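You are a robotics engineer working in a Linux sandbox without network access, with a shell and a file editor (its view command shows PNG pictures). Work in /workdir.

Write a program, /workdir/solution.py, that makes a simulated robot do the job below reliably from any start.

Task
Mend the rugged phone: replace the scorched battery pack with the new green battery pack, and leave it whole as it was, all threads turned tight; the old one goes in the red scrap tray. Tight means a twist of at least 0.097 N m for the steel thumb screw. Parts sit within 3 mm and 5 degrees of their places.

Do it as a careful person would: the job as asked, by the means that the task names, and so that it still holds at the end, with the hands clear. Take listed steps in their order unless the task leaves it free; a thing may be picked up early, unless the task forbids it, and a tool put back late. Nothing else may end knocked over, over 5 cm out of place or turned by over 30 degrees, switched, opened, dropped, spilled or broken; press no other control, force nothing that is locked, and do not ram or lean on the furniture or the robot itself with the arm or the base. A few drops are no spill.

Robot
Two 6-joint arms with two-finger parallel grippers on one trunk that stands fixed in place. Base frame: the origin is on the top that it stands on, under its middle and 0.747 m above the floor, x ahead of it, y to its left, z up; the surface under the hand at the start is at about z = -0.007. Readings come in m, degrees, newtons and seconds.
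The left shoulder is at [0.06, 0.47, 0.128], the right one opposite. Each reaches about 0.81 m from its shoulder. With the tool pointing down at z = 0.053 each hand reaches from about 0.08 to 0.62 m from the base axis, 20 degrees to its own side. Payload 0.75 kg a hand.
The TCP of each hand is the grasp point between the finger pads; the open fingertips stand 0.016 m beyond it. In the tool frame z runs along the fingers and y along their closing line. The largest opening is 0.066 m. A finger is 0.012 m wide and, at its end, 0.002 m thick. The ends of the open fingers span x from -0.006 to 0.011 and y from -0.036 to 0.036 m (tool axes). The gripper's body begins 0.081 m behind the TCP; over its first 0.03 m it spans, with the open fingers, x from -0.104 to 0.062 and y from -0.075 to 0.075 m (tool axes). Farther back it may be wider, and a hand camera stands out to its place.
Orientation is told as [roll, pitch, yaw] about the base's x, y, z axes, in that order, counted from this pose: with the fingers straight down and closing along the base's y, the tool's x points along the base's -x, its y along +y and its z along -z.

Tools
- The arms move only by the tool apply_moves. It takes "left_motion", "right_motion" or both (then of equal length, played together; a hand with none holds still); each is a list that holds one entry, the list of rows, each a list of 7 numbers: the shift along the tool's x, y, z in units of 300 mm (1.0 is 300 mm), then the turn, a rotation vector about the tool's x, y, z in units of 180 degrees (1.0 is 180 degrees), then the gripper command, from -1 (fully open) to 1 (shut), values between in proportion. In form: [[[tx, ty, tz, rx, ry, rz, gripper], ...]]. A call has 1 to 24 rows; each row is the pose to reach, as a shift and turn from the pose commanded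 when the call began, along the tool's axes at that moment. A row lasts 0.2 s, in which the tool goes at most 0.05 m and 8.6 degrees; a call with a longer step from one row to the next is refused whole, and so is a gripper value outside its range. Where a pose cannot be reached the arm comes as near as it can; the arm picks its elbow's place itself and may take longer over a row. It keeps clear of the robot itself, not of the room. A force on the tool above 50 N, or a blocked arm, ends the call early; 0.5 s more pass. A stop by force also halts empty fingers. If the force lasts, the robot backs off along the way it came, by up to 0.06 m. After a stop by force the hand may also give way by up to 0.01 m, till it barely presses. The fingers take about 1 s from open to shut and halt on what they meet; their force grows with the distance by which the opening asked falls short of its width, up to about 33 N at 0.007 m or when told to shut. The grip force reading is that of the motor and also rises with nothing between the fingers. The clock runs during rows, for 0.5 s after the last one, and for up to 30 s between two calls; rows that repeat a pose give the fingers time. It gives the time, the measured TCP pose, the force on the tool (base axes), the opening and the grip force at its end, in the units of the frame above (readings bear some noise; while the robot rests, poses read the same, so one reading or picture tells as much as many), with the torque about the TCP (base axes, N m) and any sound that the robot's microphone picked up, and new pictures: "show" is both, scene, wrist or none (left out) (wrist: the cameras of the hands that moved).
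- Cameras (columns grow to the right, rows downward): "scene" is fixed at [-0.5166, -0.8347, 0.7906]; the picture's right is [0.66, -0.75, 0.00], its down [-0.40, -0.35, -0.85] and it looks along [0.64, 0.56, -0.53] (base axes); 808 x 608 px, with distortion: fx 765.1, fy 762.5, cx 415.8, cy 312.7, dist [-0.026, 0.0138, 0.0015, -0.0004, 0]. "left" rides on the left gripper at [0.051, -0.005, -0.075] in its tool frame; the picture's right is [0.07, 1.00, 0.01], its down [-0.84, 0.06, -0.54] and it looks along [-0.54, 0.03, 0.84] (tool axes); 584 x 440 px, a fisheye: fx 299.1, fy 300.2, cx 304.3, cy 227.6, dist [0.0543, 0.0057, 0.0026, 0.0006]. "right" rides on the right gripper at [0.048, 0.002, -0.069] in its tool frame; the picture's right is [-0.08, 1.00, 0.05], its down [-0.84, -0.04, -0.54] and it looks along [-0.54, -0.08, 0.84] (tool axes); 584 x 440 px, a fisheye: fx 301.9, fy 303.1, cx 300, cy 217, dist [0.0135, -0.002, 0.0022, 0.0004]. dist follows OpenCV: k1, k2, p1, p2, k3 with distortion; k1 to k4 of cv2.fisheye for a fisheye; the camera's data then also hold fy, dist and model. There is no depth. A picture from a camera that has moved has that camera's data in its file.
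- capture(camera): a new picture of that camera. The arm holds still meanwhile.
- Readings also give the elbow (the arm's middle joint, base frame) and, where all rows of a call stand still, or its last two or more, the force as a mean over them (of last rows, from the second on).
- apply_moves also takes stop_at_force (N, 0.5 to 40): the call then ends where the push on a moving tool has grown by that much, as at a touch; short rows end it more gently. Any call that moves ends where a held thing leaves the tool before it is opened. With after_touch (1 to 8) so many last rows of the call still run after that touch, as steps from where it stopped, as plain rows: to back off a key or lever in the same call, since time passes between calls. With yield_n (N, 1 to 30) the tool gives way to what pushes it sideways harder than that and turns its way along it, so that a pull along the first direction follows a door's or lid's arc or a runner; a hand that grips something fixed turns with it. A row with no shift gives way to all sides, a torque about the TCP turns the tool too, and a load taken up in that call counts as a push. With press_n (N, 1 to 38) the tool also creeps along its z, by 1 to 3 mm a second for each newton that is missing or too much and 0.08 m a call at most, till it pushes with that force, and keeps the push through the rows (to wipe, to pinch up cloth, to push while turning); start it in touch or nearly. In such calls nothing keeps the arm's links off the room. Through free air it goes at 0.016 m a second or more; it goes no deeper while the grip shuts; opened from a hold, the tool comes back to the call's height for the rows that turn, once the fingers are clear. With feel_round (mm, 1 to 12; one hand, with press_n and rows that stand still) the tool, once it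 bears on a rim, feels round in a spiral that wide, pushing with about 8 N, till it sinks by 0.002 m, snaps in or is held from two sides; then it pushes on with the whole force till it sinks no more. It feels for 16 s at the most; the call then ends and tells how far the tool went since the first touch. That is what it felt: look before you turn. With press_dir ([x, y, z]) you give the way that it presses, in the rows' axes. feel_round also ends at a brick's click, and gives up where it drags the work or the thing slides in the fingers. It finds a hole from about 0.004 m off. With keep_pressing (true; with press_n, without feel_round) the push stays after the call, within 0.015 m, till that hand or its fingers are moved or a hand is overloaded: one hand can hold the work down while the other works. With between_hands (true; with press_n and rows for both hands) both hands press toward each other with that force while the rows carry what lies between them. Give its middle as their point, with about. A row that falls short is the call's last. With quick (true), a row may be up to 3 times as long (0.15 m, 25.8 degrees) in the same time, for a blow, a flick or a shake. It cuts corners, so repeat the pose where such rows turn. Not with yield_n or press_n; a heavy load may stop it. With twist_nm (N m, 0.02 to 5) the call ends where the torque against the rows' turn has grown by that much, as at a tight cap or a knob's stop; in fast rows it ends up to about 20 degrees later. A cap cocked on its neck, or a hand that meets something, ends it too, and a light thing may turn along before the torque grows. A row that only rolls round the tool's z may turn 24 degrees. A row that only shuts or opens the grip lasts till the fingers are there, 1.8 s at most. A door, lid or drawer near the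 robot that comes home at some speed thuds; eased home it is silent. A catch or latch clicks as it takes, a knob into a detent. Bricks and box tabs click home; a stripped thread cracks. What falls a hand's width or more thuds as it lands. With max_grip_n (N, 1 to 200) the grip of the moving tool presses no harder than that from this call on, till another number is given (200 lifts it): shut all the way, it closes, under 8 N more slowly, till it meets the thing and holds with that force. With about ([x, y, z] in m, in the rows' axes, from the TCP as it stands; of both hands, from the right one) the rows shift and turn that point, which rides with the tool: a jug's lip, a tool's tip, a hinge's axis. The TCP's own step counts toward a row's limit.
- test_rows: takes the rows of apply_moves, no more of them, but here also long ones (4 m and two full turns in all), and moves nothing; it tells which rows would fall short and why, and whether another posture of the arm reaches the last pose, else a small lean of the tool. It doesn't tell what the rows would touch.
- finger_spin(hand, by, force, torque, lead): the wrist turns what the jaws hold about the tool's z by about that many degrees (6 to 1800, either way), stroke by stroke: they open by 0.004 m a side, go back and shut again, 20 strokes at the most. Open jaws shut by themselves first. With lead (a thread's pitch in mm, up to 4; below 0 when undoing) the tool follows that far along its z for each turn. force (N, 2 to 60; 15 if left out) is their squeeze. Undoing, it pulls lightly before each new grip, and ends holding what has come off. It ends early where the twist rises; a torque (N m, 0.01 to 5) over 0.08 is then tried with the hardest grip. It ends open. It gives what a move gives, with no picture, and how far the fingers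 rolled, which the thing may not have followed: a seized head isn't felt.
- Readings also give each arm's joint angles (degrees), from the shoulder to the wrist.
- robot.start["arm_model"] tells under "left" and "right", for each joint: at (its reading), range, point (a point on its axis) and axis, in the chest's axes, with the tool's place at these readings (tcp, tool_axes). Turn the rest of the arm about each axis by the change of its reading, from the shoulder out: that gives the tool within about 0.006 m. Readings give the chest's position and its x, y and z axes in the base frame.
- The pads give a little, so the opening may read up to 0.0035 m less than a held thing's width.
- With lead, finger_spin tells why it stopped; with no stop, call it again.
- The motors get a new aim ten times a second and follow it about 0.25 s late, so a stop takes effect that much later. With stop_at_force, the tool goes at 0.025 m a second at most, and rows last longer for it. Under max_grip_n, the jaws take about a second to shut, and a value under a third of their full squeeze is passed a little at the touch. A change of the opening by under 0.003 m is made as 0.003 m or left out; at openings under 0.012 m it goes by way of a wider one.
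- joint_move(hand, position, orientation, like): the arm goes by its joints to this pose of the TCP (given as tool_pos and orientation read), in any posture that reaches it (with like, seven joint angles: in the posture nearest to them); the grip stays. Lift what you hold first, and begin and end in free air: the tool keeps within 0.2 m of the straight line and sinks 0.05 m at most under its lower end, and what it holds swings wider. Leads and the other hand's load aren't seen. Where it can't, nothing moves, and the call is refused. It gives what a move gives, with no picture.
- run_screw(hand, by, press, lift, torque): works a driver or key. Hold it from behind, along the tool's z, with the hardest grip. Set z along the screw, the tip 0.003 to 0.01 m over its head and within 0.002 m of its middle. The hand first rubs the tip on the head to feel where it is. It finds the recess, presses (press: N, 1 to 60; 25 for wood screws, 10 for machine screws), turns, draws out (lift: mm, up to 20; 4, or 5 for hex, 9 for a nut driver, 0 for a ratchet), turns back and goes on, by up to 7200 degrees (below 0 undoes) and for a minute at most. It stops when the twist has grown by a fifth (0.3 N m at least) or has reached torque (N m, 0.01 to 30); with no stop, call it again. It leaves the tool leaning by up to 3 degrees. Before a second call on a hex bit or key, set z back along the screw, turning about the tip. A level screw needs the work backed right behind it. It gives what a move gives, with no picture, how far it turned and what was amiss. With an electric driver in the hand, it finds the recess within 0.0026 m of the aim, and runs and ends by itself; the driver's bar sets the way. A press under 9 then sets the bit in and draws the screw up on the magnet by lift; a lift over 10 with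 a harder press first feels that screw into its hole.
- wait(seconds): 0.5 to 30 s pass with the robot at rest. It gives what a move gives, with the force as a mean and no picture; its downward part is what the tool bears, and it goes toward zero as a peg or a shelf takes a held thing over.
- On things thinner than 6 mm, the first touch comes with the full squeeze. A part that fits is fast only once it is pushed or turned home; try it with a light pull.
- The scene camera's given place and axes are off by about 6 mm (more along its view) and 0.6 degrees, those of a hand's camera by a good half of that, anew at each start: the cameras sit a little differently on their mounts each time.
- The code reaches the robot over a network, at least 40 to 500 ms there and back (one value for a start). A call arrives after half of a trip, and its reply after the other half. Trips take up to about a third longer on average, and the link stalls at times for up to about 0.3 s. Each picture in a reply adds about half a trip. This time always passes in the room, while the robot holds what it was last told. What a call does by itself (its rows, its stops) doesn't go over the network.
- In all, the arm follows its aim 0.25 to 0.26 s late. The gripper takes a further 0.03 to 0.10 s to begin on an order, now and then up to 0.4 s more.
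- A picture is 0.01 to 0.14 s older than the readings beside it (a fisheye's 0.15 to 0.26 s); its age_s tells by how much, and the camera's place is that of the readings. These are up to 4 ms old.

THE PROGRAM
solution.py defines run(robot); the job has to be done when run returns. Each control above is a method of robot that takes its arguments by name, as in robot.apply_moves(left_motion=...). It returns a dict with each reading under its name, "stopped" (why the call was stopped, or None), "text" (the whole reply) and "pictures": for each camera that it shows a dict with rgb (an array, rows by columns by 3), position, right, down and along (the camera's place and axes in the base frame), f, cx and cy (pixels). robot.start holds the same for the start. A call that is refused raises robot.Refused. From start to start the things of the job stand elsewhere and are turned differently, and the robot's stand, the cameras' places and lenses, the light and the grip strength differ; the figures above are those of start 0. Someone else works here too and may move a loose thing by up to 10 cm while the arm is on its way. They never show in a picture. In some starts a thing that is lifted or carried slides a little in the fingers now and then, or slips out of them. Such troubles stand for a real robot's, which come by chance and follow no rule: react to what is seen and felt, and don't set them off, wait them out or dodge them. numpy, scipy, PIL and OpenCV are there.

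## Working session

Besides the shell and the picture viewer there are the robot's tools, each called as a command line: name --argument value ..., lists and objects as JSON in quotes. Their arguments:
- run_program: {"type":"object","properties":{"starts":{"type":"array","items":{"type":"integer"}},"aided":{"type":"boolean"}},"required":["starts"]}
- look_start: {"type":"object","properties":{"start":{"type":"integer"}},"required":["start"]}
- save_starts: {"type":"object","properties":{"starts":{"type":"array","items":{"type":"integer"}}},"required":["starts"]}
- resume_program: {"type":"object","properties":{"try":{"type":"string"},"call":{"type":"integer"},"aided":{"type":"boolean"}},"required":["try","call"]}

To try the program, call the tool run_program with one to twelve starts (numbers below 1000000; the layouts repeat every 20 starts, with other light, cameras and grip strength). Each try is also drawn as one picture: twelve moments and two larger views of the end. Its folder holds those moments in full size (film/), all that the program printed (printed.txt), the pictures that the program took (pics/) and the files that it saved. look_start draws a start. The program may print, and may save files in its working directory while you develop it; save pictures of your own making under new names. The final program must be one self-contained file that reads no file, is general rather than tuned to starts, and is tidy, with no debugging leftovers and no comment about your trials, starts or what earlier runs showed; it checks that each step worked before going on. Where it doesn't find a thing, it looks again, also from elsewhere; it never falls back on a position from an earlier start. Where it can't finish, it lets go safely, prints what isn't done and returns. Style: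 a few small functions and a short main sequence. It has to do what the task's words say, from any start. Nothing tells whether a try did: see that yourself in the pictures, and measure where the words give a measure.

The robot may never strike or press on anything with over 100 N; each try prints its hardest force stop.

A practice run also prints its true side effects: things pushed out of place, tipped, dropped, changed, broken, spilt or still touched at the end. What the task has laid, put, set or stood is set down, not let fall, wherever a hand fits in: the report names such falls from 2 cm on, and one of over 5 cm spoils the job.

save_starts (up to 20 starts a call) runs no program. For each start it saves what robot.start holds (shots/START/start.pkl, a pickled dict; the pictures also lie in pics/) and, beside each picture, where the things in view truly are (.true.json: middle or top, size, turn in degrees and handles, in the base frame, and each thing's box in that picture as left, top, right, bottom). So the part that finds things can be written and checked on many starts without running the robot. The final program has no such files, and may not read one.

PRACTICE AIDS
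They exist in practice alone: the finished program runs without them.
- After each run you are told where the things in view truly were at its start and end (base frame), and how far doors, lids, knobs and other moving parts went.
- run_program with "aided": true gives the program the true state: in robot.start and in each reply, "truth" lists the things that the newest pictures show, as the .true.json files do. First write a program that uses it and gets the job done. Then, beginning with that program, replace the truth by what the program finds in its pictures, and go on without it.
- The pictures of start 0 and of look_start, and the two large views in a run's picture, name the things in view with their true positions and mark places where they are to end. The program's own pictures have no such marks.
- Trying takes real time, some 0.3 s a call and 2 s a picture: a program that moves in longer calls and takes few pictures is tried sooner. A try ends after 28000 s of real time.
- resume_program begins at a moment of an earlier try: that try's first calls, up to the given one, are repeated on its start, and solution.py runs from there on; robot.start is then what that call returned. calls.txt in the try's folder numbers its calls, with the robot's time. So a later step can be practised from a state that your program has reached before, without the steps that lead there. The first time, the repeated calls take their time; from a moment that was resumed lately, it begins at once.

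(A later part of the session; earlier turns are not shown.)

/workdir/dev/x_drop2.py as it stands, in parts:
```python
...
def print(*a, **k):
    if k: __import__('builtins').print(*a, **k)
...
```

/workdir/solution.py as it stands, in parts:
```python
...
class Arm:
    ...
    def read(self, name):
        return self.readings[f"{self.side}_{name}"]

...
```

run_program --starts '[1210,1211,1212,1213,1214,1215,1216,1217,1218,1219]' --aided false

```text
start 1210: the program ran to its end; ended at 1185 s after 727 calls; force stops 0; side effects: none; picture: runs/073_start1210/film.png
truly, at the start (base frame, m): new green battery pack middle [0.156, 0.209, -0.003], turned 137.0 degrees; yellow battery cover middle [0.241, -0.019, 0.02], turned -96.0 degrees; steel thumb screw middle [0.248, 0.038, 0.025], turned 132.0 degrees; steel thumb screw middle [0.235, -0.076, 0.023], turned -96.0 degrees; red scrap tray top [0.182, -0.237, -0.005], turned -98.0 degrees; leaflet middle [0.44, 0.006, 0.128], turned -96.0 degrees; rugged phone middle [0.243, -0.006, 0.007], turned -96.0 degrees; red scrap tray middle [0.182, -0.237, 0.005], turned -98.0 degrees; new white screen middle [0.298, 0.53, 0.011], turned -146.0 degrees
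truly, at the end (base frame, m): yellow battery cover middle [0.24, -0.02, 0.02], turned -97.0 degrees; steel thumb screw middle [0.248, 0.038, 0.023], turned -76.0 degrees; steel thumb screw middle [0.235, -0.075, 0.023], turned 66.0 degrees; scorched battery pack middle [0.182, -0.235, 0.001], turned -98.0 degrees; red scrap tray top [0.182, -0.237, -0.005], turned -98.0 degrees; red scrap tray middle [0.182, -0.237, 0.005], turned -98.0 degrees; new white screen middle [0.298, 0.53, 0.011], turned -146.0 degrees; ribbed parts rest middle [0.273, 0.567, 0.0], turned -146.0 degrees; screenless blue phone middle [0.245, 0.608, 0.013], turned -146.0 degrees; rugged phone middle [0.243, -0.006, 0.007], turned -97.0 degrees; leaflet middle [0.44, 0.006, 0.128], turned -96.0 degrees; red press pad middle [0.214, 0.719, -0.004], turned -136.0 degrees
The phone is mended.

start 1211: the program ran to its end; ended at 1143 s after 663 calls; force stops 0; side effects: none; picture: runs/073_start1211/film.png
truly, at the start (base frame, m): new green battery pack middle [0.056, 0.266, 0.005], turned -137.0 degrees; yellow battery cover middle [0.243, -0.006, 0.027], turned -95.0 degrees; steel thumb screw middle [0.247, 0.047, 0.03], turned -95.0 degrees; steel thumb screw middle [0.238, -0.06, 0.03], turned -136.0 degrees; red scrap tray top [0.209, -0.239, 0.003], turned -85.0 degrees; leaflet middle [0.46, 0.022, 0.136], turned -93.0 degrees; rugged phone middle [0.244, 0.006, 0.014], turned -95.0 degrees; red scrap tray middle [0.209, -0.239, 0.014], turned -85.0 degrees
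truly, at the end (base frame, m): yellow battery cover middle [0.243, -0.006, 0.027], turned -96.0 degrees; steel thumb screw middle [0.248, 0.047, 0.03], turned -97.0 degrees; steel thumb screw middle [0.238, -0.06, 0.03], turned -143.0 degrees; scorched battery pack middle [0.208, -0.236, 0.009], turned -86.0 degrees; red scrap tray top [0.209, -0.239, 0.003], turned -85.0 degrees; red scrap tray middle [0.209, -0.239, 0.014], turned -85.0 degrees; screenless blue phone middle [0.32, 0.541, 0.02], turned -54.0 degrees; ribbed parts rest middle [0.36, 0.57, 0.008], turned -54.0 degrees; new white screen middle [0.395, 0.597, 0.018], turned -54.0 degrees; rugged phone middle [0.244, 0.006, 0.014], turned -95.0 degrees; leaflet middle [0.46, 0.022, 0.136], turned -93.0 degrees
The phone is mended.

start 1212: the program ran to its end; ended at 1538 s after 771 calls; force stops 0; side effects: none; picture: runs/073_start1212/film.png
truly, at the start (base frame, m): new green battery pack middle [0.149, 0.221, -0.001], turned 134.0 degrees; yellow battery cover middle [0.328, 0.062, 0.021], turned -93.0 degrees; steel thumb screw middle [0.331, 0.117, 0.025], turned 167.0 degrees; steel thumb screw middle [0.325, 0.008, 0.024], turned 67.0 degrees; red scrap tray top [0.279, -0.181, -0.004], turned -75.0 degrees; red scrap tray middle [0.279, -0.181, 0.007], turned -75.0 degrees; rugged phone middle [0.329, 0.075, 0.008], turned -93.0 degrees; leaflet middle [0.529, 0.074, 0.118], turned -82.0 degrees
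truly, at the end (base frame, m): yellow battery cover middle [0.327, 0.063, 0.021], turned -94.0 degrees; steel thumb screw middle [0.331, 0.117, 0.024], turned -134.0 degrees; steel thumb screw middle [0.324, 0.008, 0.024], turned 148.0 degrees; scorched battery pack middle [0.281, -0.177, 0.003], turned -74.0 degrees; red scrap tray top [0.279, -0.181, -0.004], turned -75.0 degrees; red scrap tray middle [0.279, -0.181, 0.007], turned -75.0 degrees; screenless blue phone middle [0.302, 0.64, 0.014], turned -76.0 degrees; rugged phone middle [0.329, 0.075, 0.008], turned -94.0 degrees; ribbed parts rest middle [0.355, 0.653, 0.001], turned -76.0 degrees; new white screen middle [0.402, 0.666, 0.011], turned -76.0 degrees; leaflet middle [0.529, 0.074, 0.118], turned -82.0 degrees
Trouble: the scorched pack has moved
The phone is mended.

start 1213: the program ran to its end; ended at 1156 s after 748 calls; force stops 0; side effects: none; picture: runs/073_start1213/film.png
truly, at the start (base frame, m): new green battery pack middle [0.222, -0.038, -0.003], turned -156.0 degrees; yellow battery cover middle [0.346, -0.101, 0.019], turned -96.0 degrees; steel thumb screw middle [0.351, -0.047, 0.022], turned -96.0 degrees; steel thumb screw middle [0.341, -0.154, 0.023], turned -21.0 degrees; red scrap tray top [0.302, -0.336, -0.005], turned -96.0 degrees; rugged phone middle [0.347, -0.088, 0.007], turned -96.0 degrees; leaflet middle [0.536, 0.017, 0.122], turned -90.0 degrees; red scrap tray middle [0.302, -0.336, 0.006], turned -96.0 degrees
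truly, at the end (base frame, m): new green battery pack middle [0.346, -0.101, 0.016], turned -96.0 degrees; yellow battery cover middle [0.346, -0.1, 0.019], turned -96.0 degrees; steel thumb screw middle [0.352, -0.047, 0.022], turned -142.0 degrees; steel thumb screw middle [0.341, -0.154, 0.022], turned -49.0 degrees; scorched battery pack middle [0.305, -0.331, 0.001], turned -95.0 degrees; red scrap tray top [0.302, -0.336, -0.005], turned -96.0 degrees; red scrap tray middle [0.302, -0.336, 0.006], turned -96.0 degrees; screenless blue phone middle [0.343, 0.417, 0.012], turned -43.0 degrees; ribbed parts rest middle [0.377, 0.453, 0.0], turned -43.0 degrees; new white screen middle [0.407, 0.485, 0.01], turned -43.0 degrees; rugged phone middle [0.347, -0.088, 0.007], turned -96.0 degrees; red press pad middle [0.309, 0.7, -0.004], turned -43.0 degrees
Trouble: stopped in row 6 (right hand): the held thing left the tool; the commanded pose is now the measured one
Trouble: stopped in row 8 (right hand): the held thing left the tool; the commanded pose is now the measured one
Trouble: the fingers did not get round the cover
The phone is mended.

start 1214: the program ran to its end; ended at 1154 s after 703 calls; force stops 0; side effects: none; picture: runs/073_start1214/film.png
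truly, at the start (base frame, m): new green battery pack middle [0.26, 0.118, 0.002], turned -14.0 degrees; yellow battery cover middle [0.337, -0.033, 0.022], turned -92.0 degrees; steel thumb screw middle [0.338, 0.018, 0.025], turned -92.0 degrees; steel thumb screw middle [0.335, -0.083, 0.025], turned -92.0 degrees; red scrap tray top [0.325, -0.256, 0.0], turned -79.0 degrees; rugged phone middle [0.337, -0.021, 0.01], turned -92.0 degrees; leaflet middle [0.536, 0.073, 0.127], turned -90.0 degrees; red scrap tray middle [0.325, -0.256, 0.011], turned -79.0 degrees
truly, at the end (base frame, m): yellow battery cover middle [0.336, -0.032, 0.022], turned -93.0 degrees; steel thumb screw middle [0.339, 0.018, 0.025], turned -116.0 degrees; steel thumb screw middle [0.335, -0.083, 0.025], turned -113.0 degrees; scorched battery pack middle [0.326, -0.254, 0.006], turned -78.0 degrees; red scrap tray top [0.325, -0.254, 0.0], turned -79.0 degrees; red scrap tray middle [0.325, -0.254, 0.011], turned -79.0 degrees; screenless blue phone middle [0.361, 0.484, 0.019], turned -61.0 degrees; ribbed parts rest middle [0.402, 0.507, 0.005], turned -61.0 degrees; new white screen middle [0.44, 0.528, 0.016], turned -61.0 degrees; rugged phone middle [0.337, -0.021, 0.01], turned -92.0 degrees; leaflet middle [0.536, 0.073, 0.127], turned -90.0 degrees; red press pad middle [0.22, 0.735, 0.001], turned -51.0 degrees
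The phone is mended.

start 1215: the program ran to its end; ended at 1296 s after 845 calls; force stops 0; side effects: none; picture: runs/073_start1215/film.png
truly, at the start (base frame, m): new green battery pack middle [0.133, 0.108, 0.002], turned 122.0 degrees; yellow battery cover middle [0.362, 0.046, 0.023], turned -96.0 degrees; steel thumb screw middle [0.367, 0.095, 0.026], turned 125.0 degrees; steel thumb screw middle [0.357, -0.004, 0.026], turned 175.0 degrees; red scrap tray top [0.324, -0.187, 0.001], turned -83.0 degrees; red scrap tray middle [0.324, -0.187, 0.011], turned -83.0 degrees; rugged phone middle [0.363, 0.057, 0.011], turned -96.0 degrees; leaflet middle [0.58, 0.044, 0.13], turned -91.0 degrees; screenless blue phone middle [0.397, 0.593, 0.019], turned -65.0 degrees
truly, at the end (base frame, m): yellow battery cover middle [0.362, 0.045, 0.023], turned -95.0 degrees; steel thumb screw middle [0.367, 0.095, 0.025], turned 9.0 degrees; steel thumb screw middle [0.357, -0.004, 0.025], turned 97.0 degrees; scorched battery pack middle [0.325, -0.188, 0.006], turned -82.0 degrees; red scrap tray top [0.324, -0.187, 0.001], turned -83.0 degrees; red scrap tray middle [0.324, -0.187, 0.011], turned -83.0 degrees; screenless blue phone middle [0.397, 0.593, 0.019], turned -65.0 degrees; rugged phone middle [0.363, 0.057, 0.011], turned -96.0 degrees; ribbed parts rest middle [0.444, 0.615, 0.006], turned -65.0 degrees; new white screen middle [0.486, 0.634, 0.016], turned -65.0 degrees
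The phone is mended.

start 1216: the program ran to its end; ended at 1322 s after 730 calls; force stops 0; side effects: none; picture: runs/073_start1216/film.png
truly, at the start (base frame, m): new green battery pack middle [0.227, -0.173, 0.005], turned 105.0 degrees; yellow battery cover middle [0.323, -0.151, 0.026], turned -93.0 degrees; steel thumb screw middle [0.326, -0.1, 0.029], turned -111.0 degrees; steel thumb screw middle [0.32, -0.202, 0.029], turned -118.0 degrees; red scrap tray top [0.28, -0.38, 0.003], turned -113.0 degrees; new white screen middle [0.357, 0.473, 0.018], turned -53.0 degrees; ribbed parts rest middle [0.322, 0.446, 0.008], turned -53.0 degrees; screenless blue phone middle [0.283, 0.417, 0.02], turned -53.0 degrees; red scrap tray middle [0.28, -0.38, 0.014], turned -113.0 degrees; red press pad middle [0.272, 0.641, 0.004], turned -120.0 degrees; leaflet middle [0.623, 0.696, 0.122], turned -93.0 degrees; rugged phone middle [0.324, -0.139, 0.014], turned -93.0 degrees; leaflet middle [0.532, -0.085, 0.122], turned -98.0 degrees
truly, at the end (base frame, m): new green battery pack middle [0.323, -0.151, 0.023], turned -93.0 degrees; yellow battery cover middle [0.322, -0.151, 0.026], turned -93.0 degrees; steel thumb screw middle [0.326, -0.1, 0.029], turned 159.0 degrees; steel thumb screw middle [0.32, -0.202, 0.029], turned 122.0 degrees; scorched battery pack middle [0.286, -0.38, 0.009], turned -111.0 degrees; red scrap tray top [0.28, -0.38, 0.003], turned -113.0 degrees; screenless blue phone middle [0.283, 0.417, 0.02], turned -53.0 degrees; red scrap tray middle [0.28, -0.38, 0.014], turned -113.0 degrees; ribbed parts rest middle [0.322, 0.446, 0.008], turned -53.0 degrees; new white screen middle [0.357, 0.473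, 0.018], turned -53.0 degrees; rugged phone middle [0.324, -0.139, 0.014], turned -93.0 degrees; red press pad middle [0.272, 0.641, 0.004], turned -120.0 degrees; leaflet middle [0.532, -0.085, 0.122], turned -98.0 degrees
Trouble: the new pack has moved
The phone is mended.

start 1217: the program ran to its end; ended at 1433 s after 719 calls; force stops 0; side effects: none; picture: runs/073_start1217/film.png
truly, at the start (base frame, m): new green battery pack middle [0.14, 0.258, 0.0], turned 109.0 degrees; yellow battery cover middle [0.24, 0.003, 0.02], turned -89.0 degrees; steel thumb screw middle [0.239, 0.052, 0.022], turned -89.0 degrees; steel thumb screw middle [0.241, -0.046, 0.023], turned -135.0 degrees; red scrap tray top [0.237, -0.225, -0.002], turned -94.0 degrees; leaflet middle [0.413, 0.011, 0.122], turned -87.0 degrees; red scrap tray middle [0.237, -0.225, 0.008], turned -94.0 degrees; rugged phone middle [0.24, 0.014, 0.008], turned -89.0 degrees
truly, at the end (base frame, m): yellow battery cover middle [0.239, 0.003, 0.02], turned -89.0 degrees; steel thumb screw middle [0.239, 0.052, 0.022], turned 6.0 degrees; steel thumb screw middle [0.241, -0.047, 0.022], turned -22.0 degrees; scorched battery pack middle [0.238, -0.221, 0.003], turned -93.0 degrees; red scrap tray top [0.237, -0.225, -0.002], turned -94.0 degrees; red scrap tray middle [0.237, -0.225, 0.008], turned -94.0 degrees; new white screen middle [0.295, 0.55, 0.014], turned -126.0 degrees; ribbed parts rest middle [0.256, 0.579, 0.003], turned -126.0 degrees; screenless blue phone middle [0.212, 0.611, 0.016], turned -126.0 degrees; rugged phone middle [0.24, 0.014, 0.008], turned -89.0 degrees; leaflet middle [0.413, 0.011, 0.122], turned -87.0 degrees
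The phone is mended.

start 1218: the program ran to its end; ended at 1096 s after 669 calls; force stops 0; side effects: none; picture: runs/073_start1218/film.png
truly, at the start (base frame, m): new green battery pack middle [0.158, 0.016, 0.0], turned 128.0 degrees; yellow battery cover middle [0.258, -0.087, 0.022], turned -93.0 degrees; steel thumb screw middle [0.261, -0.033, 0.026], turned 72.0 degrees; steel thumb screw middle [0.255, -0.141, 0.025], turned -93.0 degrees; red scrap tray top [0.215, -0.316, -0.002], turned -104.0 degrees; new white screen middle [0.348, 0.5, 0.013], turned -62.0 degrees; ribbed parts rest middle [0.306, 0.477, 0.003], turned -62.0 degrees; screenless blue phone middle [0.259, 0.452, 0.015], turned -62.0 degrees; red scrap tray middle [0.215, -0.316, 0.008], turned -104.0 degrees; leaflet middle [0.56, 0.759, 0.136], turned -93.0 degrees; red press pad middle [0.15, 0.68, -0.001], turned -107.0 degrees; rugged phone middle [0.259, -0.075, 0.009], turned -93.0 degrees; leaflet middle [0.449, -0.02, 0.136], turned -92.0 degrees
truly, at the end (base frame, m): new green battery pack middle [0.258, -0.087, 0.018], turned -93.0 degrees; yellow battery cover middle [0.257, -0.087, 0.022], turned -94.0 degrees; steel thumb screw middle [0.261, -0.034, 0.025], turned -44.0 degrees; steel thumb screw middle [0.255, -0.141, 0.025], turned 160.0 degrees; scorched battery pack middle [0.218, -0.314, 0.004], turned 78.0 degrees; red scrap tray top [0.215, -0.316, -0.002], turned -104.0 degrees; screenless blue phone middle [0.259, 0.452, 0.015], turned -62.0 degrees; red scrap tray middle [0.215, -0.316, 0.008], turned -104.0 degrees; ribbed parts rest middle [0.306, 0.477, 0.003], turned -62.0 degrees; new white screen middle [0.348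, 0.5, 0.013], turned -62.0 degrees; rugged phone middle [0.259, -0.075, 0.009], turned -94.0 degrees; red press pad middle [0.15, 0.68, -0.001], turned -107.0 degrees; leaflet middle [0.449, -0.02, 0.136], turned -92.0 degrees
The phone is mended.

start 1219: the program ran to its end; ended at 1605 s after 756 calls; force stops 0; side effects: none; picture: runs/073_start1219/film.png
truly, at the start (base frame, m): new green battery pack middle [0.151, 0.276, -0.003], turned -132.0 degrees; yellow battery cover middle [0.258, 0.01, 0.02], turned -88.0 degrees; steel thumb screw middle [0.256, 0.067, 0.022], turned -88.0 degrees; steel thumb screw middle [0.26, -0.047, 0.023], turned -88.0 degrees; red scrap tray top [0.239, -0.223, -0.006], turned -99.0 degrees; leaflet middle [0.458, 0.075, 0.125], turned -94.0 degrees; red scrap tray middle [0.239, -0.223, 0.005], turned -99.0 degrees; rugged phone middle [0.257, 0.023, 0.006], turned -88.0 degrees
truly, at the end (base frame, m): yellow battery cover middle [0.257, 0.009, 0.02], turned -88.0 degrees; steel thumb screw middle [0.256, 0.067, 0.022], turned 151.0 degrees; steel thumb screw middle [0.26, -0.046, 0.022], turned 167.0 degrees; scorched battery pack middle [0.241, -0.221, 0.0], turned -97.0 degrees; red scrap tray top [0.241, -0.221, -0.006], turned -99.0 degrees; red scrap tray middle [0.241, -0.221, 0.005], turned -99.0 degrees; screenless blue phone middle [0.166, 0.61, 0.011], turned -70.0 degrees; ribbed parts rest middle [0.21, 0.626, -0.001], turned -70.0 degrees; new white screen middle [0.249, 0.64, 0.008], turned -70.0 degrees; leaflet middle [0.458, 0.075, 0.125], turned -94.0 degrees; rugged phone middle [0.257, 0.023, 0.006], turned -88.0 degrees
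Trouble: the new pack has moved
The phone is mended.
```

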